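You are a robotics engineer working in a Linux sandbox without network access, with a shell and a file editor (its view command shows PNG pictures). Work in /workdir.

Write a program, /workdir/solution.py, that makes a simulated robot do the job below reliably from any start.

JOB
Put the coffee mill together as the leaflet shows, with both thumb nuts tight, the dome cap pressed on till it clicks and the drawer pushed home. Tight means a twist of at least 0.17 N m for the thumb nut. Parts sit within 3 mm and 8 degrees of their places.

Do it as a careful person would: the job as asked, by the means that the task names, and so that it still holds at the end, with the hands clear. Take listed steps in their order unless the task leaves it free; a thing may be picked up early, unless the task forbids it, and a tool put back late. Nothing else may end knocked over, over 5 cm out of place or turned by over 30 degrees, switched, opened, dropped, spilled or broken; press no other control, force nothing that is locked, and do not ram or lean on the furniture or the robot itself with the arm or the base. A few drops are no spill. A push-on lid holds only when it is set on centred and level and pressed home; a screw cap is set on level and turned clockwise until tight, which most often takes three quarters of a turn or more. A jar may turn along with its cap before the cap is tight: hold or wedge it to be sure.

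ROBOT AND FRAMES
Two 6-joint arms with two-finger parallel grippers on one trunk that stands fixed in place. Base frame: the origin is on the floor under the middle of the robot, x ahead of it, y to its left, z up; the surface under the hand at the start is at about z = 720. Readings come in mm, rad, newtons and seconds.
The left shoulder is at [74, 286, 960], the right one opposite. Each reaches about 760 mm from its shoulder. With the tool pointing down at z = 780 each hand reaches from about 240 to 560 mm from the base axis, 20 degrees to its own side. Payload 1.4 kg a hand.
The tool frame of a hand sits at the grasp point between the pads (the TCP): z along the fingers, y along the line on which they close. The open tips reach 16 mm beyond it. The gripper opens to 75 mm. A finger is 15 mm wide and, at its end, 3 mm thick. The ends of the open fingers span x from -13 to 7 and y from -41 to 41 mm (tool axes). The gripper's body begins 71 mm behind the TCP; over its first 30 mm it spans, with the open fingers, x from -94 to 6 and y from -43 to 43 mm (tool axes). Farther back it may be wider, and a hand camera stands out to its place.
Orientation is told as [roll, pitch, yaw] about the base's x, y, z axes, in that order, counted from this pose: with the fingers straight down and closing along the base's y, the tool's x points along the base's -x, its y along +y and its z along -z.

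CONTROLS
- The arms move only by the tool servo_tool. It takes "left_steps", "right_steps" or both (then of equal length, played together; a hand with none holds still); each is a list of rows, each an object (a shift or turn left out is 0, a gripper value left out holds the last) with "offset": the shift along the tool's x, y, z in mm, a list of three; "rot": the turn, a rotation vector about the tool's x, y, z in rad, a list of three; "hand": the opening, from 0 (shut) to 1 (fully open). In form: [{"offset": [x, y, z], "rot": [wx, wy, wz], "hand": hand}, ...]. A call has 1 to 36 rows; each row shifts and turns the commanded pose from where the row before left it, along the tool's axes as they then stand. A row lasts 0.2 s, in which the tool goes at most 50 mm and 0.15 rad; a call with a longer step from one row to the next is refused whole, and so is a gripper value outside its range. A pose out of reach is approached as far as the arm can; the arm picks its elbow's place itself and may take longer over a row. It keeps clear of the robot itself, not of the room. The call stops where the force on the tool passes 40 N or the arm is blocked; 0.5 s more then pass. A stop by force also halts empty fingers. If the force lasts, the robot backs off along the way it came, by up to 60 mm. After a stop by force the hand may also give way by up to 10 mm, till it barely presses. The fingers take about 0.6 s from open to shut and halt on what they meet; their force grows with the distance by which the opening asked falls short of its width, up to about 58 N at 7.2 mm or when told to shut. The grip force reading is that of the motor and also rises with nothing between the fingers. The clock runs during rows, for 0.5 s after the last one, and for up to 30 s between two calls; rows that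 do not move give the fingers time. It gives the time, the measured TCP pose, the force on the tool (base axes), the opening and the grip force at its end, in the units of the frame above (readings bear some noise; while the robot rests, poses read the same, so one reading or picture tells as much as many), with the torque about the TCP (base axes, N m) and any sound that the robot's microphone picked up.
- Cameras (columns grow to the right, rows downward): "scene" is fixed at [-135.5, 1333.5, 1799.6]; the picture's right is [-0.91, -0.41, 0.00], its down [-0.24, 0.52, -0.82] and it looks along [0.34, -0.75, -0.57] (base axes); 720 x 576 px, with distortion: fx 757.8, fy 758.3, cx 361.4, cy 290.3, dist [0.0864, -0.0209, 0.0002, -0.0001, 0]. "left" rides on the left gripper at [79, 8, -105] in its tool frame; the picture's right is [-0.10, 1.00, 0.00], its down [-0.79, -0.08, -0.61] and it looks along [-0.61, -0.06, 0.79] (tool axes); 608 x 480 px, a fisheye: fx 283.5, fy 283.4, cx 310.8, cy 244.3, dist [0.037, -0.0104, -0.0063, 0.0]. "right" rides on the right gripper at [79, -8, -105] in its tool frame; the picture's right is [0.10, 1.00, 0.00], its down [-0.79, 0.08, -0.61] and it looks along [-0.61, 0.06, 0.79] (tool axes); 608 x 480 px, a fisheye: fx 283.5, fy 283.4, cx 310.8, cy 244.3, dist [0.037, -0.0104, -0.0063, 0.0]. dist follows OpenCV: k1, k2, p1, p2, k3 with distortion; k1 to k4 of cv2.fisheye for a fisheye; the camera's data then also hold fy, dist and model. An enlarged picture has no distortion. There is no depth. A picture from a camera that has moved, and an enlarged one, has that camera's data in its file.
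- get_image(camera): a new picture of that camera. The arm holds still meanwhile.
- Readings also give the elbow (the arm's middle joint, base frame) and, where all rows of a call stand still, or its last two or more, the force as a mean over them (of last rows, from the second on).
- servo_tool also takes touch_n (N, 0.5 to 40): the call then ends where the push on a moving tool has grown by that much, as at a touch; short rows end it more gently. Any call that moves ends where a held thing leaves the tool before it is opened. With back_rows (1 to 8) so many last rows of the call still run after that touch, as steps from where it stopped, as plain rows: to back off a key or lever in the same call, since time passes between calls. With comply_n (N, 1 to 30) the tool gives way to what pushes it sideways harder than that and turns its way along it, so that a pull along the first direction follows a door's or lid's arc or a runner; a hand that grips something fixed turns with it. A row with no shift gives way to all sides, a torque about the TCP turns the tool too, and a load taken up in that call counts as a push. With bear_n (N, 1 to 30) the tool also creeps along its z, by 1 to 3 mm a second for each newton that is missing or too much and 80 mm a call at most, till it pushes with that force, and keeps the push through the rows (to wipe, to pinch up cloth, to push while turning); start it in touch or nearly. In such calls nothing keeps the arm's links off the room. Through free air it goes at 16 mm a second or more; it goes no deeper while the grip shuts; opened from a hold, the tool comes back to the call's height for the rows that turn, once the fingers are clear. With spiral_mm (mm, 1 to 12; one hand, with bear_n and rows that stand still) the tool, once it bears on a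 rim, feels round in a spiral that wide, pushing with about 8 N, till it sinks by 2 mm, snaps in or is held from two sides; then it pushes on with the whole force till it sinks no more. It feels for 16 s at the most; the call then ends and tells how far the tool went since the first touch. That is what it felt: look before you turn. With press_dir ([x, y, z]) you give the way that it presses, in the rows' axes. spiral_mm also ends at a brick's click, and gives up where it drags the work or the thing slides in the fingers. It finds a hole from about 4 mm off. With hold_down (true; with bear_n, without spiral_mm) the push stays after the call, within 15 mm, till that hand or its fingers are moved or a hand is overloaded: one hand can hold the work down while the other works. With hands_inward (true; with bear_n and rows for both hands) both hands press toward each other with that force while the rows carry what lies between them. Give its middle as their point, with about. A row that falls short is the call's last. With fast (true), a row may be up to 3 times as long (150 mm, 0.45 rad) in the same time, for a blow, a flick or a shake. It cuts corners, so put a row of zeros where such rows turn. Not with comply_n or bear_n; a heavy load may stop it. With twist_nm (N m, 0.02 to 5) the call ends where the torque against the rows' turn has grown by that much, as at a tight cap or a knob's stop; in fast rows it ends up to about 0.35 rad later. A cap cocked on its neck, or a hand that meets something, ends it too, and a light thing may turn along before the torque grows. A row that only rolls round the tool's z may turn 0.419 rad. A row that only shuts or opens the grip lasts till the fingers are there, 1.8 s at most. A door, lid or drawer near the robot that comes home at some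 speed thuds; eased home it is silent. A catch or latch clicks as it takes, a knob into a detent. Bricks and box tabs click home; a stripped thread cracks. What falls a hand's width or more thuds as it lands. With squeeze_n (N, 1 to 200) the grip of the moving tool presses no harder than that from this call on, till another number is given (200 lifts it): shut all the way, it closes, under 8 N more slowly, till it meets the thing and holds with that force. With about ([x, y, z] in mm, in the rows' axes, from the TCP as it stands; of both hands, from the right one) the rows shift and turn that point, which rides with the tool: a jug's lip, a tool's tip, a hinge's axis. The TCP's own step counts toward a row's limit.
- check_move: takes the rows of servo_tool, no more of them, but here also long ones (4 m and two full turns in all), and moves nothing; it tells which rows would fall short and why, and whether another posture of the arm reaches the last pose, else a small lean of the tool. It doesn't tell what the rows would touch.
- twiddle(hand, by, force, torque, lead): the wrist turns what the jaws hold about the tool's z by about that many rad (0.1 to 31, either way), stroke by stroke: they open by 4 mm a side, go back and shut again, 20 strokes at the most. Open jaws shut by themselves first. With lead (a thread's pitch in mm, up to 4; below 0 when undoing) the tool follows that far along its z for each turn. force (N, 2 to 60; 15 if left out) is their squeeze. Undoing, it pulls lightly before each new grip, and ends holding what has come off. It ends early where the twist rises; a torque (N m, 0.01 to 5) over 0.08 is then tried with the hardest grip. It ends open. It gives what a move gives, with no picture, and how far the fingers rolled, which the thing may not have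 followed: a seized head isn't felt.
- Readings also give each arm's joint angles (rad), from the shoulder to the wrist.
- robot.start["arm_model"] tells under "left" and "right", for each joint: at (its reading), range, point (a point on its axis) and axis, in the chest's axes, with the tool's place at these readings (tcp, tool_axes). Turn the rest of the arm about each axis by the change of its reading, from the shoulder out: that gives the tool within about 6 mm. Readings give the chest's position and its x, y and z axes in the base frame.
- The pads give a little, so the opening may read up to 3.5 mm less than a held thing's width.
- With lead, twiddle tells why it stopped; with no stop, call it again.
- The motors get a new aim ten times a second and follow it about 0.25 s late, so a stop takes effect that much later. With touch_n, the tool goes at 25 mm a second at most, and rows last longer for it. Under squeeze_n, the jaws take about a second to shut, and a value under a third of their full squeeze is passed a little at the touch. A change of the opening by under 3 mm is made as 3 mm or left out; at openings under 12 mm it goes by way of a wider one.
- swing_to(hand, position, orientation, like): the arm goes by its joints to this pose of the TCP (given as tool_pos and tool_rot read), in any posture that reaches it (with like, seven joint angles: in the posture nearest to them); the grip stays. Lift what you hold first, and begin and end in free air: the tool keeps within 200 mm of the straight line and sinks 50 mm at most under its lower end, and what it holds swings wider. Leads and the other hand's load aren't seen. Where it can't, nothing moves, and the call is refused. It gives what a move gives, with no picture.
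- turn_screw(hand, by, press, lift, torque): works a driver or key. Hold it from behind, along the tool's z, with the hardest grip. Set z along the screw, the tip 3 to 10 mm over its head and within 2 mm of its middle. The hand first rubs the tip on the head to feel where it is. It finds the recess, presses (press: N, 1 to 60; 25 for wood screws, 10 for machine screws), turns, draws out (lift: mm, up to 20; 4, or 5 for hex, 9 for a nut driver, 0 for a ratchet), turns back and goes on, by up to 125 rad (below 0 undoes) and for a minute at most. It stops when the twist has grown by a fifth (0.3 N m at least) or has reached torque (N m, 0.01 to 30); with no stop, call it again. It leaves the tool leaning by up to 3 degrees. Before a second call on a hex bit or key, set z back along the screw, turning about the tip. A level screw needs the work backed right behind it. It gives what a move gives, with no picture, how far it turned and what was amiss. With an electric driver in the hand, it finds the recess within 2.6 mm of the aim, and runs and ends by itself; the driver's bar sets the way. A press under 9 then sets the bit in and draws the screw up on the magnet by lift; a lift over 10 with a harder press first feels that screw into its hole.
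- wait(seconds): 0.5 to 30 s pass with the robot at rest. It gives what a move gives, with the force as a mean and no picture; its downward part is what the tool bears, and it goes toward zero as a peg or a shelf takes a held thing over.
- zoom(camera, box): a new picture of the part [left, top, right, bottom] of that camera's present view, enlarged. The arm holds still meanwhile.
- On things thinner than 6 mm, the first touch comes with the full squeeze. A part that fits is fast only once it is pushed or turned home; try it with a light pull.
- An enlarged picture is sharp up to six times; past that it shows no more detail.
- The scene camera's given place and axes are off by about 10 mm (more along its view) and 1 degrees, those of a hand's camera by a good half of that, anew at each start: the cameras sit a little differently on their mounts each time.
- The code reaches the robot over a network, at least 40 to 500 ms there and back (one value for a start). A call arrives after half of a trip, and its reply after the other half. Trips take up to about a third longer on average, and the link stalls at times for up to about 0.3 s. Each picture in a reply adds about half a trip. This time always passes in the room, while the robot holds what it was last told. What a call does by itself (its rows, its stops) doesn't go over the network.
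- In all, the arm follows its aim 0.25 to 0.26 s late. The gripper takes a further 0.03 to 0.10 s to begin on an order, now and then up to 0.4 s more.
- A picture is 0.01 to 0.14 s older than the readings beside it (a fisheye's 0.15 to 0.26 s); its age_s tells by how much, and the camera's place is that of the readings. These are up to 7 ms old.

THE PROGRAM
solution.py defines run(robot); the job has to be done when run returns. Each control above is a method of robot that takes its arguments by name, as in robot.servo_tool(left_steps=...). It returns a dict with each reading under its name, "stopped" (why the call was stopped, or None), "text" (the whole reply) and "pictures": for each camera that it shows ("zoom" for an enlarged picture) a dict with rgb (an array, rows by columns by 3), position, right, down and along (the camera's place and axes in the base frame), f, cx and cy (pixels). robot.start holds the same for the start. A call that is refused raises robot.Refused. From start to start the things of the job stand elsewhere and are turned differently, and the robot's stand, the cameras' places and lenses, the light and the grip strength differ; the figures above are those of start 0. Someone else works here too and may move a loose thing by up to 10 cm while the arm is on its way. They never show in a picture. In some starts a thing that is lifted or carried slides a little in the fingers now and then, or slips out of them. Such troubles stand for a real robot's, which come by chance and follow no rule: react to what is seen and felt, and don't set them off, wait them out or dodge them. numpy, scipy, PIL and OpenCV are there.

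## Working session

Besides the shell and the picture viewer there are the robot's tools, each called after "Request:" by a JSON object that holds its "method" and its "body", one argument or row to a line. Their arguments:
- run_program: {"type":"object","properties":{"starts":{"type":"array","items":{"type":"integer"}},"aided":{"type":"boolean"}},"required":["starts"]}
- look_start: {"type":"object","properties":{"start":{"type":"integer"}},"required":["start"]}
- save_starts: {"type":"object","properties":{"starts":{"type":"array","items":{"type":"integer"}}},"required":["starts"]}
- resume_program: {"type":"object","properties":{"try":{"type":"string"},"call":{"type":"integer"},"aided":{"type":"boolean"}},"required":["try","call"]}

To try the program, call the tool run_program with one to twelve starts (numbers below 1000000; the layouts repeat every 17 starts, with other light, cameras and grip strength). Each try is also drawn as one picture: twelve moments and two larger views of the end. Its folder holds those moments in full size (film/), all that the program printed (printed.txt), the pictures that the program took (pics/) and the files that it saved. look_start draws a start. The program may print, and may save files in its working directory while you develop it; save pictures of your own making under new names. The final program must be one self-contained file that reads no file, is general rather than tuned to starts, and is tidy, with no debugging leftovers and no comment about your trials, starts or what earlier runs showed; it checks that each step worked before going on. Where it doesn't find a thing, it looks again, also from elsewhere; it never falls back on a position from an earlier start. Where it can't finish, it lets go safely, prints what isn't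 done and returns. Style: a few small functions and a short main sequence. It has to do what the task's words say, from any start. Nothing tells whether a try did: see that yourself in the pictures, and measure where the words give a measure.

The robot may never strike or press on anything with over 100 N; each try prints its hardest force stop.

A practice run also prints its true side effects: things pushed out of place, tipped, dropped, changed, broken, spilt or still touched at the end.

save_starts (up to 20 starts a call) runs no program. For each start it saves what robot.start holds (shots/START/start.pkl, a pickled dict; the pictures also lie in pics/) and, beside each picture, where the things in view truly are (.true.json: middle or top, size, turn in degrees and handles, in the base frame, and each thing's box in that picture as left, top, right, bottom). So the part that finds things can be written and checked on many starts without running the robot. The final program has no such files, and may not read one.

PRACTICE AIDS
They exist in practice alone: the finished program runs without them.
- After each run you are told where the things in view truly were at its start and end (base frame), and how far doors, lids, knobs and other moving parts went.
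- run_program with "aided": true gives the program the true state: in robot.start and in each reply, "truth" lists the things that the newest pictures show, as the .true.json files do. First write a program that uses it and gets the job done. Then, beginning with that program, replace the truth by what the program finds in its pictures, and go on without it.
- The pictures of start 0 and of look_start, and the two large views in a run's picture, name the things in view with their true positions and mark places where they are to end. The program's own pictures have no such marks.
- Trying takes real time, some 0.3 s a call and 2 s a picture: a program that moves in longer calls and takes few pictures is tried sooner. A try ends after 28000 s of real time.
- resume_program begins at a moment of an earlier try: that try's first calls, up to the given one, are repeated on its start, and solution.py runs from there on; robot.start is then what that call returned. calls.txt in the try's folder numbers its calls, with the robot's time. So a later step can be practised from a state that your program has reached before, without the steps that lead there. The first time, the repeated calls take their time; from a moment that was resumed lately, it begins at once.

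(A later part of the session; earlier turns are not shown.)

```bash
cd /workdir && sed -i '/^@@    part.done = False/d' src/k_job.py && cat src/a_geo.py src/b_shapes.py src/c_vision.py
```

```text
"""Puts the coffee mill together. Lengths are in mm and angles in rad.

Poses are given in the bench frame: its origin is the middle of the case's top, x points away
from the drawer's opening and z up.
"""
import contextlib
import copy
from collections import namedtuple

import cv2
import numpy as np
from scipy.optimize import least_squares
from scipy.spatial.transform import Rotation

inv = np.linalg.inv
X, Y, Z = np.eye(3)
DOWN = np.diag([-1., 1., -1.])
RNG = np.random.default_rng(0)


class Trouble(Exception):
    """A step that did not work out."""


class Moved(Trouble):
    """A part that is not where it was thought to be."""

    def __init__(self, part):
        super().__init__(f'the {part.name} is not where it was')
        self.part = part


class Lost(Exception):
    """Something without which the job cannot go on."""


# ---------------------------------------------------------------- geometry

def length(v):
    return np.linalg.norm(v, axis=-1)


def unit(v):
    return v / (length(v)[..., None] + 1e-12)


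def turn(v):
    v = np.asarray(v, float)
    return Rotation.from_rotvec(v.reshape(-1, 3)).as_matrix().reshape(v.shape + (3,))


def pose(p=(0, 0, 0), R=np.eye(3)):
    T = np.zeros(np.broadcast_shapes(np.shape(p)[:-1], np.shape(R)[:-2]) + (4, 4))
    T[..., :3, :3], T[..., :3, 3], T[..., 3, 3] = R, p, 1
    return T


def spin(axis, angle):
    return pose(R=turn(np.multiply.outer(angle, axis)))


def lifted(T, height):
    return pose(np.multiply.outer(height, Z)) @ T


def turned(T, angle, centre):
    """T turned about the vertical through centre."""
    return pose(centre) @ spin(Z, angle) @ pose(-centre) @ T


def tool(p, yaw=0., tilt=0.):
    """A tool pose whose fingers lean from straight down toward the heading yaw."""
    return pose(p) @ spin(Z, yaw) @ spin(Y, -np.asarray(tilt)) @ pose(R=DOWN)


def apply(T, P):
    return P @ np.swapaxes(T[..., :3, :3], -1, -2) + (T[..., None, :3, 3] if np.ndim(P) > 1 else T[..., :3, 3])


def nudge(T, d):
    return pose(T[:3, 3] + d[:3], turn(d[3:]) @ T[:3, :3])


def diff(T, T0):
    """The shift and rotation vector that nudge T0 to T."""
    return np.r_[T[:3, 3] - T0[:3, 3], Rotation.from_matrix(T[:3, :3] @ T0[:3, :3].T).as_rotvec()]


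def lean(T):
    return np.arccos(np.clip(T[..., 2, 2], -1, 1))


def heading(T):
    return np.arctan2(T[..., 1, 0] - T[..., 0, 1], T[..., 0, 0] + T[..., 1, 1])


def levelled(T):
    return pose(T[:3, 3] * [1, 1, 0]) @ spin(Z, heading(T))


def circle(count):
    return np.arange(count) * 2 * np.pi / count


# ---------------------------------------------------------------- arm kinematics

SHOULDER, UPPER, FORE, WRIST = 20, 264, 252.3, 74
TCP = pose([-43.5, 0, -166.6], DOWN)
STOPS = np.array([[-2.5, 2.5], [-1.5, 2.03], [.1, 2.75], [-4.41, -1.39], [-1.5, 1.5], [-2.03, 2.03]])
LIMITS = np.array([[-2., 2.], [-1.5, 2.02], [.44, 2.55], [-4.4, -1.4], [-1.4, 1.4], [-2.02, 2.02]])


def forward(q):
    """The tool pose for joint angles q, from the arm's foot axis at shoulder height."""
    links = [(0 * Z, Z), (SHOULDER * X, Y), (UPPER * Z, Y), (FORE * Z, Y), (-WRIST * Z, X), (0 * Z, Z)]
    T = np.eye(4)
    for k, (link, axis) in enumerate(links):
        T = T @ pose(link) @ spin(axis, q[..., k])
    return T @ TCP


def joints(T):
    """The inverse of forward. The elbow's angle is 0 where T is out of reach."""
    W = T @ inv(TCP)
    x, y, z = np.moveaxis(W[..., :3, 3], -1, 0)
    swivel = np.arctan2(y, x)
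    M = spin(Z, -swivel) @ W
    pitch = np.arctan2(M[..., 0, 2], M[..., 2, 2])
    r, z = np.hypot(x, y) - SHOULDER + WRIST * np.sin(pitch), z + WRIST * np.cos(pitch)
    elbow = np.arccos(np.clip((r * r + z * z - UPPER ** 2 - FORE ** 2) / (2 * UPPER * FORE), -1, 1))
    shoulder = np.arctan2(r, z) - np.arctan2(FORE * np.sin(elbow), UPPER + FORE * np.cos(elbow))
    return np.stack([swivel, shoulder, elbow, pitch - shoulder - elbow,
                     np.arcsin(np.clip(-M[..., 1, 2], -1, 1)), np.arctan2(M[..., 1, 0], M[..., 1, 1])], -1)


# ---------------------------------------------------------------- shapes
# A solid is a stack of rings of points, as an array (ring, point, xyz).

def lathe(profile, at=np.eye(4), sides=32):
    a, k = circle(sides), 1 + (np.pi / sides) ** 2 / 2
    return apply(at, np.array([np.c_[r * k * np.cos(a), r * k * np.sin(a), np.full(sides, z)] for r, z in profile]))


def frame(profile, at=(0, 0, 0)):
    return np.array([[(x, y, z), (-x, y, z), (-x, -y, z), (x, -y, z)] for x, y, z in profile], float) + at


def box(x0, x1, y0, y1, z0, z1):
    x, y = (x1 - x0) / 2, (y1 - y0) / 2
    return frame([(0, 0, z0), (x, y, z0), (x, y, z1), (0, 0, z1)], (x0 + x, y0 + y, 0))


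def rod(r, z0, z1, at):
    return lathe([(0, z0), (r, z0), (r, z1), (0, z1)], pose(at), 20)


def tube(inner, outer, z0, z1):
    return lathe([(inner, z0), (outer, z0), (outer, z1), (inner, z1), (inner, z0)])


def surface(solids, step):
    """Points all over the solids, about step apart."""
    points = []
    for g in solids:
        h = np.roll(g, -1, 1)
        for a, b, c, d in np.stack([g[:-1], h[:-1], g[1:], h[1:]], 2).reshape(-1, 4, 3):
            s = np.linspace(0, 1, 2 + int(max(length(b - a), length(d - c)) / step))[:, None]
            t = np.linspace(0, 1, 2 + int(max(length(c - a), length(d - b)) / step))[:, None, None]
            points.append(((1 - t) * (a + s * (b - a)) + t * (c + s * (d - c))).reshape(-1, 3))
    points = np.concatenate(points)
    return points[np.unique(np.round(points / step * 1.3), axis=0, return_index=True)[1]]


class Shape:
    """Triangles that hide things, and points along the edges that may show in a picture."""

    def __init__(self, solids, step, least=25):
        self.solids, self.step, self.least = solids, step, least
        triangles, edges = [], []
        for g in solids:
            h = np.roll(g, -1, 1)
            n = unit(np.cross(h[1:] - g[:-1], g[1:] - h[:-1]))
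            triangles += [np.stack([g[:-1], h[:-1], h[1:]], 2), np.stack([g[:-1], h[1:], g[1:]], 2)]
            edges += [np.stack([g[1:-1], h[1:-1], n[:-1], n[1:]], 2), np.stack([g[:-1], g[1:], n, np.roll(n, 1, 1)], 2)]
            if np.allclose(g[0], g[-1]):
                edges.append(np.stack([g[0], h[0], n[-1], n[0]], 1))
        self.triangles = np.concatenate([t.reshape(-1, 3, 3) for t in triangles])
        edges = np.concatenate([e.reshape(-1, 4, 3) for e in edges])
        span = edges[:, 1] - edges[:, 0]
        bent = (length(span) > 1e-6) & ((edges[:, 2] * edges[:, 3]).sum(1) < .9999)
        counts = np.maximum(1, np.round(length(span) / step)).astype(int) * bent
        i = np.repeat(np.arange(len(edges)), counts)
        along = (np.arange(len(i)) - (np.cumsum(counts) - counts)[i] + .5) / counts[i]
        self.points = edges[i, 0] + along[:, None] * span[i]
        self.tangents, self.normals = unit(span[i]), edges[i, 2:]
        self.weights = np.minimum(1, length(span[i]) / counts[i] / step)
        self.sharp = (self.normals[:, 0] * self.normals[:, 1]).sum(1) < .8

    def hides(self, T, eye, P):
        corners = apply(T, self.triangles) - eye
        corners = corners[np.linalg.det(corners) < -1e-3]
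        if not len(corners) or not len(P):
            return np.zeros(len(P), bool)
        mix = inv(corners).transpose(2, 0, 1).reshape(-1, 3).astype(np.float32) @ (P - eye).T.astype(np.float32)
        mix = mix.reshape(3, len(corners), -1)
        return ((mix.min(0) > 0) & (mix.sum(0) > 1 + .6 / length(P - eye))).any(0)


TABLE, BOARD = -85.3, -73.3
BOARD_EDGES = (-145, 75, -355, 355)
STUDS = np.array([[54.15, -54.15, 0.], [-54.15, 54.15, 0.]])
FRONT = spin(Y, -np.pi / 2)
CASE = [frame([(0, 0, -17.6), (67.5, 67.5, -17.6), (67.5, 67.5, 0), (23.1, 23.1, 0), (23.1, 23.1, -17.4), (0, 0, -17.4)]),
        box(-67.25, 67.25, -67.25, 67.25, BOARD, -66.6), box(-52.3, 52.7, -54.3, 54.3, -66.6, -17.6),
        apply(pose([-52.4, 0, -45.15]) @ FRONT, frame([(21.47, 43.8, 0), (21.45, 43.78, 0), (21.45, 43.78, -.3)])),
        box(-67.8, -67.5, -21.1, 21.1, -15, -2.9), lathe([(3, -17.4), (3, .8), (1.5, 2.3), (0, 2.3)], sides=16),
        *[lathe([(2.85, 0), (2.85, 16.2), (1.85, 17.2), (0, 17.2)], pose(stud), 16) for stud in STUDS]]
BENCH = Shape(CASE + [box(*BOARD_EDGES, TABLE, BOARD)], 4, least=150)


def fingers(gap):
    sections = [(-69, -98, 8, 4.8, 28.5), (-62.6, -77, 8, 4.8, 27.4), (-12.3, -29, 6.7, .6, 7.6),
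                (15.2, -5.4, 6.5, 0, 2.8), (16, -4.4, 5.7, .7, .8)]
    g = np.array([[(x1, y1, z), (x0, y1, z), (x0, y0, z), (x1, y0, z)] for z, x0, x1, y0, y1 in sections]) + gap / 2 * Y
    g = np.r_[g[:1] * 0 + g[0].mean(0), g, g[-1:] * 0 + g[-1].mean(0)]
    return [g, (g * [1, -1, 1])[:, ::-1]]


PALM = [box(-98, 8, -45, 45, -100, -69), rod(32, -200, -100, (-43.5, 0, 0))]


# ---------------------------------------------------------------- fitting shapes to pictures

FAINT = .065


class View:
    """A picture and the place of the camera that took it."""

    def __init__(self, picture, place):
        self.rgb, self.place, self.cache = picture['rgb'], place, {}
        self.focus, self.centre = picture['f'], np.array([picture['cx'], picture['cy']])
        self.fisheye = picture['dist'] if picture.get('model') == 'fisheye' else None
        self.size = np.array(self.rgb.shape[1::-1])
        log = np.log(self.rgb.astype(np.float32) + 60)
        self.tones = cv2.GaussianBlur(2 * log - log.mean(2, keepdims=True), (0, 0), .9)

    def moved(self, T):
        view = copy.copy(self)
        view.place = T @ self.place
        return view

    def project(self, P):
        c = (P - self.place[:3, 3]) @ self.place[:3, :3]
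        if self.fisheye is None:
            return c[..., :2] / np.maximum(c[..., 2:], 1e-3) * self.focus + self.centre
        a = np.arctan2(length(c[..., :2]), c[..., 2])[..., None]
        a = a * np.polyval([*self.fisheye[::-1], 1], np.minimum(a, 1.4) ** 2)
        return unit(c[..., :2]) * a * self.focus + self.centre

    def holds(self, u, border=3):
        return ((u > border) & (u < self.size - border)).all(-1)

    def contour(self, shape, T, others=()):
        """The shape's edge points that show: their indices, places, pixels and normals in the picture."""
        eye = self.place[:3, 3]
        front = ((apply(inv(T), eye) - shape.points)[:, None] * shape.normals).sum(2) > 0
        i = np.flatnonzero((front[:, 0] != front[:, 1]) | (shape.sharp & front[:, 0]))
        i = i[self.holds(self.project(apply(T, shape.points[i])))]
        for other, place in [*others, (shape, T)]:
            i = i[~other.hides(place, eye, apply(T, shape.points[i]))]
        P = apply(T, shape.points[i])
        u = self.project(P)
        return i, P, u, unit(self.project(P + .1 * shape.tangents[i] @ T[:3, :3].T) - u)[:, ::-1] * [1, -1]

    def flow(self, P, centre):
        """How the pixels of P move with each shift, and with each turn about centre."""
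        moves = [.01 * d + 0 * P for d in np.eye(3)] + [1e-4 * np.cross(d, P - centre) for d in np.eye(3)]
        return (self.project(P + np.array(moves)) - self.project(P)) / np.repeat([.01, 1e-4], 3)[:, None, None]

    def edges_across(self, u, normals, reach):
        """Offsets and strengths of the picture's edges along the normals at u."""
        step = max(1, reach / 12)
        offsets = np.arange(-14, 15) * step
        line = u[:, None] + offsets[:, None] * normals[:, None]
        tones = 0
        for side in (-2, 0, 2):
            q = (line + side * step * normals[:, None, ::-1] * [1, -1]).astype(np.float32)
            tones = tones + cv2.remap(self.tones, q, None, cv2.INTER_LINEAR, borderMode=cv2.BORDER_REPLICATE) / 3
        slope = length(tones[:, 2:] - tones[:, :-2])
        a, b, c = slope[:, :-2], slope[:, 1:-1], slope[:, 2:]
        peak = np.clip(.5 * (a - c) / np.minimum(a - 2 * b + c, -1e-6), -.5, .5)
        return offsets[2:-2] + step * peak, b * ((b > a) & (b >= c))

    def edge_maps(self, cell):
        """For eight directions, how near each cell of the picture is to an edge of that direction."""
        if not self.cache:
            gx, gy = (cv2.Sobel(self.tones, cv2.CV_32F, k, 1 - k) / 4 for k in (1, 0))
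            xx, xy, yy = (gx * gx).sum(2), (gx * gy).sum(2), (gy * gy).sum(2)
            power = xx + yy + 1e-9
            self.cache[0] = [(np.maximum(0, (np.cos(a) * (xx - yy) + 2 * np.sin(a) * xy) / power) ** 3
                              * power / (power + (1.5 * FAINT) ** 2)).astype(np.float32) for a in circle(8)]
        if cell not in self.cache:
            maps = np.array([cv2.GaussianBlur(cv2.dilate(m, np.ones((cell + 1, cell + 1)))[::cell, ::cell], (0, 0), .8)
                             for m in self.cache[0]])
            maps -= .6 * maps.mean(0)
            maps[:, [0, -1]] = maps[:, :, [0, -1]] = .05
            self.cache[cell] = maps
        return self.cache[cell]


def nearest_edge(offsets, strengths, expected, width):
    merit = strengths ** 3 / (strengths ** 3 + FAINT ** 3) * (1 + .3 * np.log1p(strengths / FAINT))
    merit = merit / (1 + ((offsets - expected[:, None]) / width) ** 2) ** 2
    best = np.arange(len(merit)), merit.argmax(1)
    return offsets[best], merit[best]


def refine(sights, T, sigma, prior=None, reaches=(12, 6, 4)):
    """Pulls T onto the edges in sights, a list of (view, shape, others). Gives T and the share of edges met."""
    prior, stiffness, score = T if prior is None else prior, np.diag(1 / np.square(sigma)), 0
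    for reach in reaches:
        rows = []
        for view, shape, others in sights:
            i, P, u, normals = view.contour(shape, T, others)
            if len(i) >= 5:
                rows.append(((view.flow(P, T[:3, 3]) * normals).sum(2).T, shape.weights[i],
                             *view.edges_across(u, normals, reach)))
        if not rows:
            return T, 0
        J, weights, offsets, strengths = map(np.concatenate, zip(*rows))
        d = np.zeros(6)
        for width in reach * np.array([.8, .6, .45, .35, .25]):
            y, w = nearest_edge(offsets, strengths, J @ d, width)
            w = w * weights / width ** 2
            d = np.linalg.solve(J.T * w @ J + stiffness, J.T * w @ y - stiffness @ diff(T, prior))
        T = nudge(T, d)
        met = nearest_edge(offsets, np.minimum(strengths, 2 * FAINT), J @ d, 2.5)[1] / 1.18
        score = met @ weights / max(weights.sum(), shape.least)
    return T, score


def search(view, shape, guesses, sigma, others, keep, count):
    """The most promising poses round the guesses, each with the guess it came from."""
    outlines = []
    for T in guesses:
        i, P, u, normals = view.contour(shape, T, others)
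        if len(i) >= 10:
            total = np.cumsum(shape.weights[i])
            k = np.searchsorted(total, np.linspace(0, total[-1], 122)[1:-1])
            flow = view.flow(P[k], T[:3, 3]) * np.array(sigma)[:, None, None]
            direction = np.round(np.arctan2(normals[k, 1], normals[k, 0]) / np.pi * 8).astype(int) % 8
            outlines.append((T, u[k], flow.astype(np.float32), direction))
    if not outlines:
        return []
    spread = np.median(length(outlines[0][2]), axis=1) + 1e-6
    first = int(np.clip(2 ** np.round(np.log2(spread.max() / 5)), 2, 16))
    seeds, width, count = [(k, np.zeros(6)) for k in range(len(outlines))], 1, max(300, count // len(outlines))
    for cell in (first, max(2, first // 2), max(2, first // 4)):
        maps, found = view.edge_maps(cell), []
        for k, seed in seeds:
            _, u, flow, direction = outlines[k]
            z = np.r_[[seed], seed + width * RNG.standard_normal((count, 6))].astype(np.float32)
            q = np.clip(((u + np.tensordot(z, flow, 1)) / cell + .5).astype(int), 0, np.array(maps.shape[:0:-1]) - 1)
            merit = maps[direction, q[..., 1], q[..., 0]].mean(1) - .002 * (z * z).sum(1)
            found += [(merit[j], k, z[j]) for j in np.argsort(-merit)[:40]]
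        seeds = []
        for _, k, z in sorted(found, key=lambda entry: -entry[0]):
            if len(seeds) < 16 and all(k != k1 or length(np.tensordot(z - z1, outlines[k][2], 1)).mean() > 1.5 * cell
                                       for k1, z1 in seeds):
                seeds.append((k, z))
        width, count = np.minimum(.6, .8 * cell / spread), 250
    return [(nudge(outlines[k][0], z * sigma), outlines[k][0]) for k, z in seeds[:keep]]


def fit(view, shape, guesses, sigma, others=(), keep=4, count=4000):
    """The pose within about sigma of one of the guesses that matches the view best, and its score."""
    results = [refine([(view, shape, others)], T, sigma, guess)
               for T, guess in search(view, shape, guesses, sigma, others, keep, count)]
    return max(results, key=lambda result: result[1], default=(guesses[0], 0))
```

```bash
cd /workdir && cat src/d_arm.py src/e_plan.py
```

```text
# ---------------------------------------------------------------- the arms

OPEN, FIRM = 75., 200
STIFFNESS = np.array([80, 80, 80, 10, 10, 10]) * 1e3
MOST_BIAS = np.array([12, 12, 20, .07, .07, .07])
EVERY, LEVEL = np.ones(6), np.array([1, 1, 0, 1, 1, 1])
ERROR_SIZES = np.r_[np.full(6, .04), 300, 300, 10, np.full(3, .01)]


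def camera_place(picture):
    return pose(picture['position'], np.c_[picture['right'], picture['down'], picture['along']])


def between(A, B, step, angle=.1):
    """Poses along the straight way from A to B."""
    d = diff(B, A)
    count = int(max(1, np.ceil(length(d[:3]) / step), np.ceil(length(d[3:]) / angle)))
    return np.array([nudge(A, d * k / count) for k in range(1, count + 1)])


def lead(q, force):
    """How far the soft joints have to be commanded beyond q for the tool to exert that force."""
    shifts = forward(q[..., None, :] + 1e-5 * np.eye(6))[..., :3, 3] - forward(q)[..., None, :3, 3]
    return (shifts * force[..., None, :]).sum(-1) / 1e-5 / STIFFNESS


class Arm:
    """One arm with its camera. It learns its joint offsets, its foot's place and its camera's turn from the bench."""

    def __init__(self, robot, side):
        self.robot, self.side, self.reply = robot, side, dict(robot.start)
        self.sign = 1 if side == 'left' else -1
        self.foot = np.array([60, 300 * self.sign, 960.])
        self.errors = np.r_[np.zeros(6), self.foot - [550, 0, 805], np.zeros(3)]
        self.expected = self.errors.copy()
        picture = robot.start['pictures'][side]
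        self.lens = inv(self.raw()) @ camera_place(picture)
        self.fisheye = View(picture, np.eye(4))
        self.sightings, self.clicks, self.moving = [], 0, False
        self.reset()

    def reset(self):
        """aim is what the motors were told, goal what was meant by it: they differ by the bias and the force's lead."""
        self.aim, self.goal = self.raw(), joints(pose(-self.foot) @ self.raw())
        self.force, self.bias, self.applied = np.zeros(3), np.zeros(6), np.zeros(9)

    def call(self, name, **arguments):
        reply = getattr(self.robot, name)(**arguments)
        self.reply.update(reply)
        self.clicks += 'snap' in reply['text'] or 'click' in reply['text']
        self.moving = name in ('servo_tool', 'swing_to')
        return reply

    def read(self, name):
        return np.array(self.reply[f'{self.side}_{name}'], float)

    def raw(self):
        return pose(self.read('tool_pos'), Rotation.from_euler('xyz', self.read('tool_rot')).as_matrix() @ DOWN)

    def gap(self):
        return float(self.read('finger_gap'))

    def angles(self):
        return joints(pose(-self.foot) @ self.raw()) + self.errors[:6]

    def forward(self, q):
        return pose(self.errors[6:9]) @ forward(q)

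    def joints(self, T):
        return joints(pose(-self.errors[6:9]) @ T)

    def room(self, T):
        """How far each joint is from its limits at T."""
        q = self.joints(T) - self.errors[:6]
        return np.minimum(q - LIMITS[:, 0], LIMITS[:, 1] - q)

    def reaches(self, T):
        return self.room(T).min(-1) > 0

    def pose(self):
        return self.forward(self.angles())

    def camera(self):
        """The camera's place in the tool frame."""
        return pose(R=turn(self.errors[9:])) @ self.lens

    def body(self):
        return Shape(fingers(self.gap()), 50), self.pose()

    def aimed(self):
        return self.forward(self.goal + self.errors[:6])

    def play(self, poses, gap=None, forces=None, **options):
        """Commands the poses, one row each. Gives why it stopped early, if it did."""
        extras = np.linspace(self.applied, np.r_[self.force, self.bias], len(poses) + 1)[1:]
        if forces is not None:
            extras[:, :3] = forces
        q = self.joints(np.array([nudge(T, extra[3:]) for T, extra in zip(poses, extras)]))
        q = np.clip(q + lead(q, extras[:, :3]) - self.errors[:6], *STOPS.T)
        aims = [self.aim, *(pose(self.foot) @ forward(q))]
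        aims = np.concatenate([[self.aim], *(between(A, B, 48, .145) for A, B in zip(aims, aims[1:]))])
        steps = [diff(step, np.eye(4)) for step in inv(aims[:-1]) @ aims[1:]]
        rows = [{'offset': d[:3].tolist(), 'rot': d[3:].tolist()} for d in steps]
        if gap is not None:
            rows[0]['hand'] = float(np.clip(gap / OPEN, 0, 1))
        for k in range(0, len(rows), 36):
            stopped = self.servo(rows[k:k + 36], **options)
            if stopped:
                return stopped
        self.aim, self.goal, self.applied = aims[-1], self.joints(poses[-1]) - self.errors[:6], extras[-1]

    def servo(self, rows, **options):
        stopped = self.call('servo_tool', **{self.side + '_steps': rows}, **options)['stopped']
        if stopped:
            self.reset()
        return stopped

    def go(self, *poses, step=10, gap=None):
        """Commands straight lines through the poses."""
        corners = [self.aimed(), *poses]
        if self.play(np.concatenate([between(A, B, step) for A, B in zip(corners, corners[1:])]), gap):
            raise Trouble('the hand met something')

    def trim(self, axes=EVERY):
        """Adds what the soft joints left of the last move to the bias, along those axes."""
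        self.bias = np.clip(self.bias + .75 * np.multiply(axes, diff(self.aimed(), self.pose())), -MOST_BIAS, MOST_BIAS)

    def settle(self, T, within=.8, tries=5, height=None):
        """Goes straight to T and trims till it is within so much of it, and within height of its height."""
        height = height or 1.6 * within
        for k in range(tries + 1):
            error = diff(T, self.pose())
            level = abs(error[2]) < height
            if level and length(error[:2]) < within and length(error[3:]) < .015 * max(1, within):
                return True
            if k == tries:
                return False
            if length(diff(T, self.aimed())[:3]) < 4:
                self.trim(LEVEL if level else EVERY)
            self.go(T, step=np.clip(length(error[:3]) / 3, 3, 12))

    def relax(self):
        """Stops pressing."""
        self.force, self.bias = np.zeros(3), np.clip(self.bias, -3, 3) * LEVEL
        self.go(self.pose())

    def resync(self):
        """A stop or a row that fell short leaves the commanded pose unknown. A swing on the spot, in free air, sets it anew."""
        angles = Rotation.from_matrix(self.aim[:3, :3] @ DOWN).as_euler('xyz')
        with contextlib.suppress(self.robot.Refused):
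            self.call('swing_to', hand=self.side, position=self.aim[:3, 3].tolist(), orientation=angles.tolist(),
                      like=self.read('joint angles').tolist())

    def on_track(self):
        error = diff(self.pose(), self.aimed())
        return length(error[:2]) < 16 and abs(error[2]) < 30 and length(error[3:]) < .1

    def grip(self, gap, squeeze=FIRM):
        self.servo([{'hand': float(np.clip(gap / OPEN, 0, 1))}], squeeze_n=squeeze)

    def look(self, centre=None, radius=0):
        """The whole fisheye picture, or an enlarged one of a ball round centre. Pictures lag, so the arm comes to rest first."""
        if self.moving:
            before = self.pose()  # DEV
            self.call('wait', seconds=.5)
            log('   creep', diff(self.pose(), before)[:3])  # DEV
        place = self.pose() @ self.camera()
        if centre is None:
            reply = self.call('get_image', camera=self.side)
        else:
            wide = self.fisheye.moved(place)
            half = max(75, radius * wide.focus / length(centre - place[:3, 3]))
            middle = np.clip(wide.project(centre), half, wide.size - half)
            corners = np.clip([middle - half, middle + half], 0, wide.size)
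            reply = self.call('zoom', camera=self.side, box=corners.ravel().astype(int).tolist())
        return View(list(reply['pictures'].values())[0], self.pose() @ self.camera())

    def calibrate_camera(self):
        """Finds how the camera sits on the hand from pictures of the fingers."""
        sights = []
        for gap in (25, OPEN):
            self.grip(gap)
            view = self.look(self.pose()[:3, 3], 62).moved(inv(self.pose()))
            sights.append((view, Shape(fingers(self.gap()), 2), ()))
        sigma = (7, 5, 8, .01, .01, .01)
        starts = [T for view, shape, _ in sights for T, _ in search(view, shape, [np.eye(4)], sigma, (), 4, 20000)]
        T, score = max((refine(sights, T, sigma, np.eye(4), (18, 12, 6, 4)) for T in starts), key=lambda r: r[1])
        if score > .55:
            self.lens = inv(T) @ self.lens
        return score > .55

    def find_bench(self, covers=()):
        """Looks at the bench and corrects the arm's idea of where it is."""
        view = self.look()
        guesses, sigma = [np.eye(4)], (4, 4, 4, .015, .015, .015)
        if len(self.sightings) < 3:
            sigma = (20, 20, 12, .04, .04, .05)
        if not self.sightings:
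            guesses = [pose([x, y, 0]) for x in range(-100, 101, 40) for y in range(-140, 141, 40)]
        T, score = fit(view, BENCH, guesses, sigma, [self.body(), *covers], 6, 6000 * len(guesses[:8]))
        if score > .55:
            self.learn(inv(T) @ view.place)
        return score > .55

    def learn(self, camera):
        self.sightings.append((joints(pose(-self.foot) @ self.raw()), camera))
        q, cameras = map(np.array, zip(*self.sightings))

        def misfits(e):
            D = pose(e[6:9]) @ forward(q + e[:6]) @ pose(R=turn(e[9:])) @ self.lens @ inv(cameras)
            return np.c_[D[:, :3, 3] / 1.2, Rotation.from_matrix(D[:, :3, :3]).as_rotvec() / .005]

        self.errors = least_squares(lambda e: np.r_[misfits(e).ravel(), (e - self.expected) / ERROR_SIZES],
                                    self.errors, loss='soft_l1', f_scale=2, x_scale=np.minimum(ERROR_SIZES, 10)).x
        return length(misfits(self.errors)[:, :3]) * 1.2


# ---------------------------------------------------------------- planning

CELL, CORNER, CELLS = 2., np.array([-640., -760.]), (500, 760)
MARGINS, CROWDING = (1.5, 4, 8, 14), np.array([np.inf, 2, 1, .4])
SLACK, LOOSE = 12, 6
FINGER_POINTS = surface(fingers(0), 6)
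FINGER_POINTS = np.r_[FINGER_POINTS[FINGER_POINTS[:, 2] > -24], surface(fingers(0), 12)]
PALM_POINTS = surface([box(-101, 11, -48, 48, -100, -67), rod(36, -190, -100, (-43.5, 0, 0))], 16)
CAMERA_POINTS = surface([box(-14, 14, -14, 14, -27, 2)], 14)
CASE_POINTS = surface(CASE, 1.5)


def hand_points(gap, camera=None):
    """Points on the hand and its camera, in the tool frame, each with the height it has to keep clear."""
    points = np.r_[FINGER_POINTS + np.outer(np.where(FINGER_POINTS[:, 1] < 0, -gap / 2, gap / 2), Y), PALM_POINTS]
    if camera is not None:
        housing = apply(camera, CAMERA_POINTS)
        points = np.r_[points, housing, np.linspace(housing.mean(0), [0, 0, -140], 10)]
    return points, .6 + .06 * np.maximum(0, length(points - 16 * Z) - gap / 2 - 15)


def cells(P):
    return tuple(np.moveaxis(np.clip(((P[..., :2] - CORNER) / CELL + .5).astype(int), 0, np.array(CELLS) - 1), -1, 0))


def disc(radius):
    k = np.arange(-int(radius + .5), int(radius + .5) + 1)
    return (np.hypot(k[:, None], k) <= radius + .3).astype(np.uint8)


def cell_places():
    return np.moveaxis(np.indices(CELLS), 0, -1) * CELL + CORNER


def within(P, edges):
    return (P[..., 0] >= edges[0]) & (P[..., 0] <= edges[1]) & (P[..., 1] >= edges[2]) & (P[..., 1] <= edges[3])


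def ground(P):
    """The height of the bare bench under P."""
    return np.where(within(P, BOARD_EDGES), BOARD, TABLE)


def grounded(part, T):
    """T, raised or lowered until the part touches the bare bench."""
    P = apply(T, part.points)
    return lifted(T, (ground(P) - P[:, 2]).max())


class Terrain:
    """The height of everything on the bench, widened by each of the margins."""

    def __init__(self, heights, points):
        self.heights = heights.astype(np.float32)
        np.maximum.at(self.heights, cells(points), points[:, 2])
        self.widened = np.stack([cv2.dilate(self.heights, disc(m / CELL)) for m in MARGINS], -1)

    def crowding(self, T, points, clear):
        """A cost for each pose by how near the points come to anything: infinite where they hit."""
        costs = [np.zeros(0)]
        for some in np.array_split(T, 1 + len(T) // 500):
            P = apply(some, points)
            near = (self.widened[cells(P)] > (P[..., 2] - clear)[..., None]).any(1)
            costs.append(np.where(near, CROWDING, 0).sum(1))
        return np.concatenate(costs)


def strain(arm, T):
    """A cost for each tool pose by how far it leans and how near the joints are to their limits."""
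    room, tilt = arm.room(T), np.pi - lean(T)
    cost = 12 * (np.maximum(0, .4 - room) ** 2).sum(-1) + 3 * np.maximum(0, tilt - .35) ** 2
    return np.where((room.min(-1) > .03) & (tilt < 1.25), cost, np.inf)


def effort(arm, terrain, T, gaps, start):
    """The cost of having the hand at each of the poses T, opened by gaps, when it comes from start."""
    cost, gaps = strain(arm, T) + strain(arm, start), np.broadcast_to(gaps, T.shape[:-2])
    for gap in np.unique(gaps):
        i = np.isfinite(cost) & (gaps == gap)
        cost[i] += terrain.crowding(T[i], *hand_points(gap, arm.camera()))
    return cost


def route(arm, terrain, T, gap, load):
    """A free way to T in three legs of tool poses: up, across and down. The load is points that ride with the tool."""
    points, clear = hand_points(gap, arm.camera())
    points, clear = np.r_[points, load], np.r_[clear, np.zeros(len(load))]
    start, ways = arm.pose(), []
    for height in range(-60, 221, 20):
        stops = arm.joints(np.array([start, *(drawn_in(arm, lifted(E, max(0, height - E[2, 3]))) for E in (start, T)), T]))
        legs = [arm.forward(np.linspace(a, b, 2 + int(np.abs(b - a) @ [40, 40, 28, 16, 16, 12]))[1:])
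                for a, b in zip(stops, stops[1:])]
        cost = np.minimum(terrain.crowding(legs[1], points, clear + 20), 30).sum() + .01 * height
        ways.append((cost, legs))
        if cost < 2.5:
            break
    return min(ways, key=lambda entry: entry[0])[1]


def drawn_in(arm, T):
    """T, moved toward the shoulder as far as it takes to reach it."""
    options = pose(np.outer(np.arange(0, 200, 8), unit((arm.errors[6:9] - T[:3, 3]) * [1, 1, 0]))) @ T
    return options[np.argmax(arm.reaches(options))]


def paced(way, start):
    """Thins a dense way out to rows that speed up and slow down gently."""
    way = np.r_[[start], way]
    steps = np.array([diff(B, A) for A, B in zip(way, way[1:])])
    total = np.r_[0, np.cumsum(np.maximum(length(steps[:, :3]) / 44, length(steps[:, 3:]) / .135) + 1e-6)]
    count = int(total[-1]) + 4
    speeds = np.minimum(1, np.minimum(np.arange(1, count + 1), np.arange(count, 0, -1)) / 3)
    marks = np.interp(np.cumsum(speeds) / speeds.sum() * total[-1], total, np.arange(len(way)))
    return [nudge(way[k], steps[k] * (mark - k)) for mark, k in zip(marks, np.minimum(marks.astype(int), len(steps) - 1))]
```

```bash
cd /workdir && cat src/f_parts.py src/g_work.py
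```

```text
# ---------------------------------------------------------------- the parts

def pad_spots(tilt, height):
    """Places on the pads for the middle of a band of that height: by how low the fingertips come, or fixed."""
    tip = np.interp(tilt, [-.5, 0, .5, .85], [-5, .5, 3.5, 6.5])
    drop = max((6.5 - tip) * np.sin(tilt), (-5.4 - tip) * np.sin(tilt))
    up = np.array([-np.sin(tilt), 0, -np.cos(tilt)])
    return [[tip, 0, 16] + (height / 2 - drop - level) * up for level in (-6, -2, 1.5, 3.5)] + [(-1, 0, 12), (-3, 0, 8)]


def hold(centre, height, width, headings=circle(24), flaw=0., floor=-99):
    """Grasps (tool poses in the part's frame) on an upright band of a part, with their widths and flaws.

    The fingertips stay above floor.
    """
    tilts = np.radians(np.arange(-144, 145, 6))
    spots = np.array([pad_spots(tilt, height) for tilt in tilts])
    G = (tool(centre, np.reshape(headings, (-1, 1, 1)), tilts[:, None]) @ pose(-spots)).reshape(-1, 4, 4)
    x, _, z = np.moveaxis(apply(inv(G), centre + np.outer(np.linspace(-.5, .5, 7) * height, Z)), -1, 0)
    inside = np.minimum.reduce([6.5 - x, 16 - z, .76 * (x + 5.4) + .65 * (15.2 - z)])
    cover = np.clip(inside / 3 + .2, 0, 1).mean(1)
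    good = (cover > .3) & (apply(G, np.array([[6.5, 0, 15.6], [-5.4, 0, 15.6]]))[..., 2].min(1) > floor)
    return G[good], np.full(good.sum(), width), flaw + 5 * (1 - cover[good])


def hold_ends(height):
    """Grasps on the two ends of a small cylinder that lies on its side."""
    G = [pose(height / 2 * Z) @ spin(Z, circle(24)) @ spin(X, side) @ tool((0, 0, 0)) @ pose(-np.array(spot))
         for side in (-np.pi / 2, np.pi / 2) for spot in ((0, 0, 12), (-1, 0, 9))]
    return np.concatenate(G), np.full(96, height), np.ones(96)


class Part:
    """A loose part. Its pose is kept in the frame of its carrier: a hand, the mill or (None) the bench.

    holds: the ways to take it; seat: its pose in the mill, which it also fits after each of so many turns;
    rolls: the turns about its x axis in which it may lie; halts: heights over the seat at which it is
    lined up; fall: how far it may drop into the seat; twist: how far it is turned to and fro to find the way in;
    entry: the height to which it sinks freely; leeway: how much higher it may seem to be and yet be in.
    """
    entry, leeway, slack, done, brinks = 0, 4.5, SLACK, False, ()

    def __init__(self, name, solids, holds, seat, turns, rolls, halts, weight=.4, fall=0, twist=0.):
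        self.name, self.turns, self.halts, self.weight, self.fall, self.twist = name, turns, halts, weight, fall, twist
        self.points = surface(solids, 1.5)
        self.middle = (self.points.min(0) + self.points.max(0)) / 2
        self.radius = length(self.points - self.middle).max()
        self.shape = Shape(solids, np.clip(self.radius / 25, 1, 3))
        self.grasps, self.widths, self.flaws = map(np.concatenate, zip(*holds))
        self.seats, self.rests = seat @ spin(Z, circle(turns)), spin(X, np.radians(rolls))
        self.seat, self.local, self.carrier, self.last_seen = seat, None, None, None
        self.evidence = self.width = 0

    @property
    def pose(self):
        return self.local if self.carrier is None else self.carrier.pose() @ self.local

    @pose.setter
    def pose(self, T):
        self.local = T if self.carrier is None else inv(self.carrier.pose()) @ T

    def hand_to(self, carrier):
        T, self.carrier = self.pose, carrier
        self.pose = T

    def forget(self):
        self.last_seen, self.local, self.carrier, self.evidence = self.centre(), None, None, 0

    def centre(self):
        return apply(self.pose, self.middle)

    def like(self, T, model):
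        """Among the poses that look the same as T, the one nearest to the model."""
        angle = heading(inv(model) @ T)
        step = 2 * np.pi / self.turns
        return T @ spin(Z, -angle if self.turns >= 24 else -step * np.round(angle / step))

    def shun(self, grasp):
        """Makes the grasps like one that has failed less attractive."""
        D = inv(self.grasps[grasp]) @ self.grasps
        self.flaws += 2 * ((length(D[:, :3, 3]) < 12) & (np.trace(D[:, :3, :3], 0, 1, 2) > 2.75))

    def readings(self):
        """The poses that the part may be taken to have."""
        flipped = self.pose @ pose(self.middle) @ spin(X, np.pi) @ pose(-self.middle)
        reversible = self.name in ('bush', 'collar')
        return [T for T in (self.pose, flipped) if lean(T) < 2.1] if reversible else [self.pose]

    def shut_out(self, place):
        """An infinite cost for the grasps whose open hand cannot come straight down over the part at that place."""
        R = pose(R=place[:3, :3])
        alone, cost = Terrain(np.full(CELLS, -1e3), apply(R, self.points)), np.full(len(self.grasps), np.inf)
        for width in np.unique(self.widths):
            i = np.flatnonzero((self.widths == width) & (lean(R @ self.grasps) > 1.7))
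            cost[i[np.isfinite(alone.crowding(R @ self.grasps[i], hand_points(width + self.slack)[0], 0))]] = 0
        return cost

    def way_in(self, shop):
        """The part's poses at the start and at the end of its way into each of its seats."""
        seats = self.goal(shop, 0) @ inv(self.seat) @ self.seats
        return lifted(seats, self.halts[0]), lifted(seats, self.fall + self.entry / 2)

    def way_out(self):
        """The shift, in the axes of the case, that takes the part clear of its seat."""
        return (self.halts[0] + 12) * Z

    def goal(self, shop, height):
        """The pose that the part should have at that height over its seat."""
        return shop.mill.pose() @ lifted(self.seat, height)

    def seated(self, shop):
        """The poses that the part may have in its seat or part of the way in."""
        return pose(np.outer(np.linspace(0, 1.2, 8), shop.mill.pose()[:3, :3] @ self.way_out())) @ self.goal(shop, 0)

    def miss(self, shop):
        """The shift and turn from the seat to where the part is, in the axes of the case."""
        to_case = inv(shop.mill.pose())
        goal = to_case @ self.goal(shop, 0)
        return diff(self.like(to_case @ self.pose, goal), goal) * [1, 1, 1, 1, 1, self.turns < 12]

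    def is_in(self, shop):
        miss = self.miss(shop)
        return length(miss[:2]) < 4.5 and -5 < miss[2] < max(6, self.entry + 3) and length(miss[3:]) < .13

    def put_in(self, shop, arm):
        lower_in(shop, arm)

    def finish(self, shop):
        pass


class Drawer(Part):
    def way_in(self, shop):
        return (shop.mill.pose() @ pose(shift) @ self.seats for shift in ([-116, 0, 30], [-74, 0, 0]))

    def way_out(self):
        return -60 * X

    def is_in(self, shop):
        miss = self.miss(shop)
        return -80 < miss[0] < 5 and abs(miss[1]) < 8 and abs(miss[2]) < 9 and length(miss[3:]) < .2

    def note_out(self, shop, out):
        """Notes how far the drawer stands out of the case. Near home it can only lie square to it."""
        self.local = pose(out * X) @ self.seat if out > -15 else pose((out - self.miss(shop)[0]) * X) @ self.local

    def put_in(self, shop, arm):
        slide_in(shop, arm)

    def finish(self, shop):
        push_home(shop, self)


class Hopper(Part):
    def goal(self, shop, height):
        return shop.mill.pose() @ pose(shop.spindle_offset() * (height > 40)) @ lifted(self.seat, height)


class Nut(Part):
    entry, leeway, caught = 7.5, 3, None

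    def forget(self):
        """Once the thread has caught, the nut cannot be anywhere else."""
        if self.caught is None:
            super().forget()
        else:
            self.local = self.caught

    def finish(self, shop):
        tighten(shop, self)


class OnSpindle(Part):
    def goal(self, shop, height):
        return shop.mill.pose() @ pose(shop.spindle_offset()) @ lifted(self.seat, height)


class Crank(OnSpindle):
    """It may also lie upside down, on its knob. It is then let go at a brink, from which it falls on its side."""
    brinks = spin(Y, -.17) @ spin(X, np.radians([128, -128]))

    def __init__(self, *arguments, **options):
        super().__init__(*arguments, **options)
        self.rests = np.r_[self.rests, [spin(Y, -.257) @ spin(X, np.pi)]]

    def seated(self, shop):
        return np.r_[super().seated(shop), self.goal(shop, 0) @ spin(Z, circle(32))]

    def goal(self, shop, height):
        spindle = shop.part('spindle')
        return super().goal(shop, height) @ spin(Z, heading(spindle.like(spindle.local, np.eye(4))))

    def is_in(self, shop):
        miss = self.miss(shop)
        return length(miss[:2]) < 4.5 and abs(miss[2]) < 6 and lean(self.pose) < .2

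    def finish(self, shop):
        aim_crank(shop, self)


class Cap(OnSpindle):
    entry, leeway, clicked = 3.3, 2, False

    def is_in(self, shop):
        return self.clicked

    def put_in(self, shop, arm):
        clicks = arm.clicks
        lower_in(shop, arm)
        press_on(shop, arm, clicks)
        self.clicked = arm.clicks > clicks
        if not self.clicked:
            raise Trouble('the cap does not click')


def make_parts():
    """The parts in the order of the leaflet."""
    drawer = [frame([(0, 0, .4), (46.1, 42.2, .4), (46.1, 42.2, 37.2), (42.5, 38.6, 37.2), (42.5, 38.6, 4.3), (0, 0, 4.3)], (46.1, 0, 0)),
              box(-7, 0, -48, 48, 0, 43.4),
              lathe([(3.9, 0), (3.9, 7), (8.8, 9), (8.8, 16.3), (7.2, 19.3), (0, 19.3)], pose([-7, 0, 23.8]) @ FRONT, 20)]
    burr = [frame([(11, 11, 0), (22, 22, 0), (22, 22, 17.6), (21.9, 21.9, 17.6), (11, 11, 17.6)]),
            lathe([(21.5, 17.6), (21.1, 17.6), (21.1, 28.1), (16.5, 28.1), (16.5, 17.6)])]
    spindle = [lathe([(0, 0), (14.6, 0), (14.6, 6.8), (6.8, 24.1), (4.9, 24.1), (4.9, 62.1), (0, 62.1)]),
               box(-3.3, 3.3, -3.3, 3.3, 62.1, 81.8), lathe([(2.9, 81.8), (2.9, 87.5), (2.4, 89), (1.5, 90), (0, 90)], sides=20)]
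    hopper = [box(-65, 65, -65, 65, 0, 2.25), box(-6.4, 6.4, -36, 36, 34, 38.4), tube(6.2, 10.8, 34, 52.5),
              lathe([(27, 2.25), (31, 11), (36.8, 22.7), (40.1, 39.7), (36.4, 39.7), (33.8, 22.7), (25, 2.25)]),
              *[lathe([(4.1, 2.3), (4, 2.3), (4, 0)], pose(s), 20) for s in STUDS]]
    nut = [lathe([(3.05, 0), (7, 0), (7, 4), (12.2, 4), (12.35, 5.5), (12.35, 12.5), (12.2, 14), (3.05, 14), (3.05, 0)])]
    lobes = 16 - .74 * np.cos(12 * circle(72))
    collar = [lathe([(4.7, 0), (lobes, 0), (lobes, 9.1), (4.7, 9.1), (4.7, 0)], sides=72)]
    knob = [(5.1, 3.7), (5.6, 10), (8.8, 14), (11.4, 17.6), (12, 22), (11.8, 26), (10.4, 29.1), (7.6, 31), (4, 31.8), (0, 32)]
    crank = [frame([(3.9, 3.9, 0), (8.9, 8.9, 0), (8.9, 8.9, 10.9), (3.9, 3.9, 10.9), (3.9, 3.9, 0)]),
             box(8.9, 79.7, -5.8, 5.8, .1, 3.8), lathe(knob, pose(73 * X), 24)]
    cap = [lathe([(3, 8), (3, 0), (8, 0), *((8 * np.cos(a), 11.5 + 6 * np.sin(a)) for a in circle(24)[:7])])]
    two, four = circle(2), circle(4)
    return [
        Drawer('drawer', drawer, [*(hold((22, y, 29), 14, 3.6, two) for y in (-40.4, 40.4)), hold((-3.5, 0, 37), 12, 7, two + np.pi / 2)],
               pose([-52.4, 0, -66.8]), 1, [0, 90, -90, 180], [30], weight=1),
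        Part('bush', [tube(3.6, 8, 0, 10)], [hold((0, 0, 5), 10, 16), hold_ends(10)], pose(-17.4 * Z), 24, [0, 90], [24], weight=0, fall=7),
        Part('burr', burr, [hold((0, 0, 23), 10, 42, floor=19), hold((0, 0, 12), 11, 44, four, 1)],
             pose(-17.4 * Z), 4, [0, 90, 180], [24], weight=2, fall=2, twist=.03),
        Part('spindle', spindle, [hold((0, 0, 48), 16, 9.8), hold((0, 0, 72), 16, 7, four, .5)], pose(-7.4 * Z), 4, [0, 98], [23], weight=.8),
        Hopper('hopper', hopper, [hold((0, 0, 46), 13, 22, floor=40)], pose(1.2 * Z), 2, [0], [90, 54, 22], weight=3.5, twist=.015),
        *[Nut('nut', nut, [hold((0, 0, 9), 10, 25), hold_ends(14)], pose(stud + 4 * Z), 24, [0, 90, 180], [18]) for stud in STUDS],
        OnSpindle('collar', collar, [hold((0, 0, 4.5), 9, 33), hold_ends(9)], pose(55 * Z), 12, [0, 90], [34]),
        Crank('crank', crank, [hold((0, 0, 6), 10, 18, two), hold((0, 0, 8), 6, 18, two + np.pi / 2, 1, floor=4.5), hold((73, 0, 22), 9, 24, flaw=10)],
              pose(64 * Z) @ spin(Z, -np.pi / 2), 1, [0, 80, -80], [25], weight=.7, twist=.12),
        Cap('cap', cap, [hold((0, 0, 6.5), 9, 16), hold_ends(17)], pose(75 * Z), 24, [0, 90, 180], [14], weight=0)]


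# ---------------------------------------------------------------- the bench and what is on it

SEEN = .6
NEAR, ABOUT = np.array([2, 2, 2, .03, .03, .04]), np.array([5, 5, 4, .08, .08, .1])


class Mill:
    """The case, which carries the parts that are in place."""

    def __init__(self):
        self.place, self.shape, self.lost = np.eye(4), Shape(CASE, 50), False

    def pose(self):
        return self.place


class Workshop:
    """The two arms and what is known of the bench."""

    def __init__(self, robot):
        self.arms = [Arm(robot, 'right'), Arm(robot, 'left')]
        self.parts, self.mill = make_parts(), Mill()
        self.heights = ground(cell_places())

    def part(self, name):
        return next(p for p in self.parts if p.name == name)

    def held(self, arm):
        return next((p for p in self.parts if p.carrier is arm), None)

    def known(self, without=None):
        return [p for p in self.parts if p.local is not None and p is not without]

    def spindle_offset(self):
        """How far the tip of the spindle leans off the middle of the case."""
        return apply(self.part('spindle').local, 88 * Z) * [1, 1, 0]

    def terrain(self, without=None):
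        things = [apply(p.pose, p.points) for p in self.known(without) if p.carrier not in self.arms]
        x = cell_places()[..., 0]
        heights = np.select([x < self.arms[0].errors[6] + 105, x > 140], [95, 190], self.heights)
        return Terrain(heights, np.concatenate([apply(self.mill.pose(), CASE_POINTS), *things]))

    def covers(self, arm, without=None):
        """The things that may hide others."""
        return [arm.body(), (self.mill.shape, self.mill.pose()), *((p.shape, p.pose) for p in self.known(without))]

    def travel(self, arm, T, gap=None):
        """Moves the hand to T, over whatever is in the way, once the other hand is parked."""
        for other in self.arms:
            if other is not arm:
                self.park(other)
        self.steer(arm, T, gap)

    def park(self, arm):
        T = tool(arm.errors[6:9] + [250, 150 * arm.sign, 50], .5 * arm.sign, .3)
        if length(diff(T, arm.pose())[:3]) > 30:
            self.steer(arm, T, None)

    def steer(self, arm, T, gap):
        part = self.held(arm)
        load = np.zeros((0, 3)) if part is None else apply(part.local, part.points[::1 + len(part.points) // 300])
        for _ in range(2):
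            up, across, down = route(arm, self.terrain(), T, max(arm.gap(), gap or 0), load)
            arm.settle(up[-1], 6, 3)
            arm.resync()
            arm.settle(up[-1], 8, 3)
            arm.bias = np.zeros(6)
            if arm.play(paced(across, arm.aimed()) + paced(down, across[-1]) * (len(down) > 1), gap):
                raise Trouble('the hand was stopped on its way')
            if arm.on_track():
                return
            log('   OFF TRACK', arm.side, diff(arm.pose(), arm.aimed()) * DEG, T[:3, 3])  # DEV
            arm.reset()
        raise Trouble('the hand does not get there')

    def see_mill(self, arm, wide=False):
        """Looks where the case stands now: near where it stood, or all round."""
        mounted = [p for p in self.parts if p.done]
        shape = Shape(CASE + [apply(p.local, g) for p in mounted for g in p.shape.solids], 3, least=100)
        others = [arm.body(), *((p.shape, p.pose) for p in self.known() if p not in mounted)]
        view = arm.look()
        T, score = fit(view, shape, [levelled(self.mill.pose())], (5, 5, 2, .01, .01, .04), others, 3)
        if wide and score < .7:
            guesses = [levelled(self.mill.pose()) @ pose([x, y, 0]) @ spin(Z, yaw) for x in (-80, 0, 80) for y in (-80, 0, 80) for yaw in (-.4, 0, .4)]
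            T, score = max((T, score), fit(view, shape, guesses, (30, 30, 2, .01, .01, .15), others, 8, 150000), key=lambda r: r[1])
        note(view, shape, T, others, 'mill', score, np.eye(4))  # DEV
        self.mill.lost = score < (.38 if length(diff(T, self.mill.pose())[:2]) < 6 and not wide else .55)
        if self.mill.lost:
            raise Trouble('the case is not where it was')
        self.mill.place = T

    def see(self, arm, part, sigmas=(NEAR, ABOUT), view=None):
        """Looks closely at the part and corrects its pose. Gives whether it was there."""
        view = view or arm.look(part.centre(), part.radius + 15)
        for sigma in sigmas:
            T, score = fit(view, part.shape, [part.pose], sigma, self.covers(arm, part))
            note(view, part.shape, T, self.covers(arm, part), part.name, score, part.pose, self)  # DEV
            if score > SEEN:
                part.pose = part.like(T, part.pose)
                return True
        return False

    def see_held(self, arm):
        """Looks how the part lies in the hand, and how the spindle under it stands."""
        part, spindle = self.held(arm), self.part('spindle')
        view = arm.look(part.centre(), part.radius + 22)
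        hidden = len(view.contour(part.shape, part.pose, self.covers(arm, part))[0]) < part.shape.least
        if arm.gap() < part.width - 4 - part.width / 10 or not (hidden or self.see(arm, part, view=view)):
            raise Trouble(f'the {part.name} has slipped')
        if isinstance(part, OnSpindle) and length(part.miss(self)[:3]) < 60 and part.miss(self)[2] > part.halts[0] - 3:
            guesses = spindle.pose @ spin(Z, np.arange(-2, 4) * np.pi / 12)
            T, score = fit(view, spindle.shape, guesses, (.3, .3, .6, .012, .012, .1), self.covers(arm, spindle))
            note(view, spindle.shape, T, self.covers(arm, spindle), 'spindle', score, spindle.pose, self)  # DEV
            if score > SEEN:
                spindle.pose = T
```

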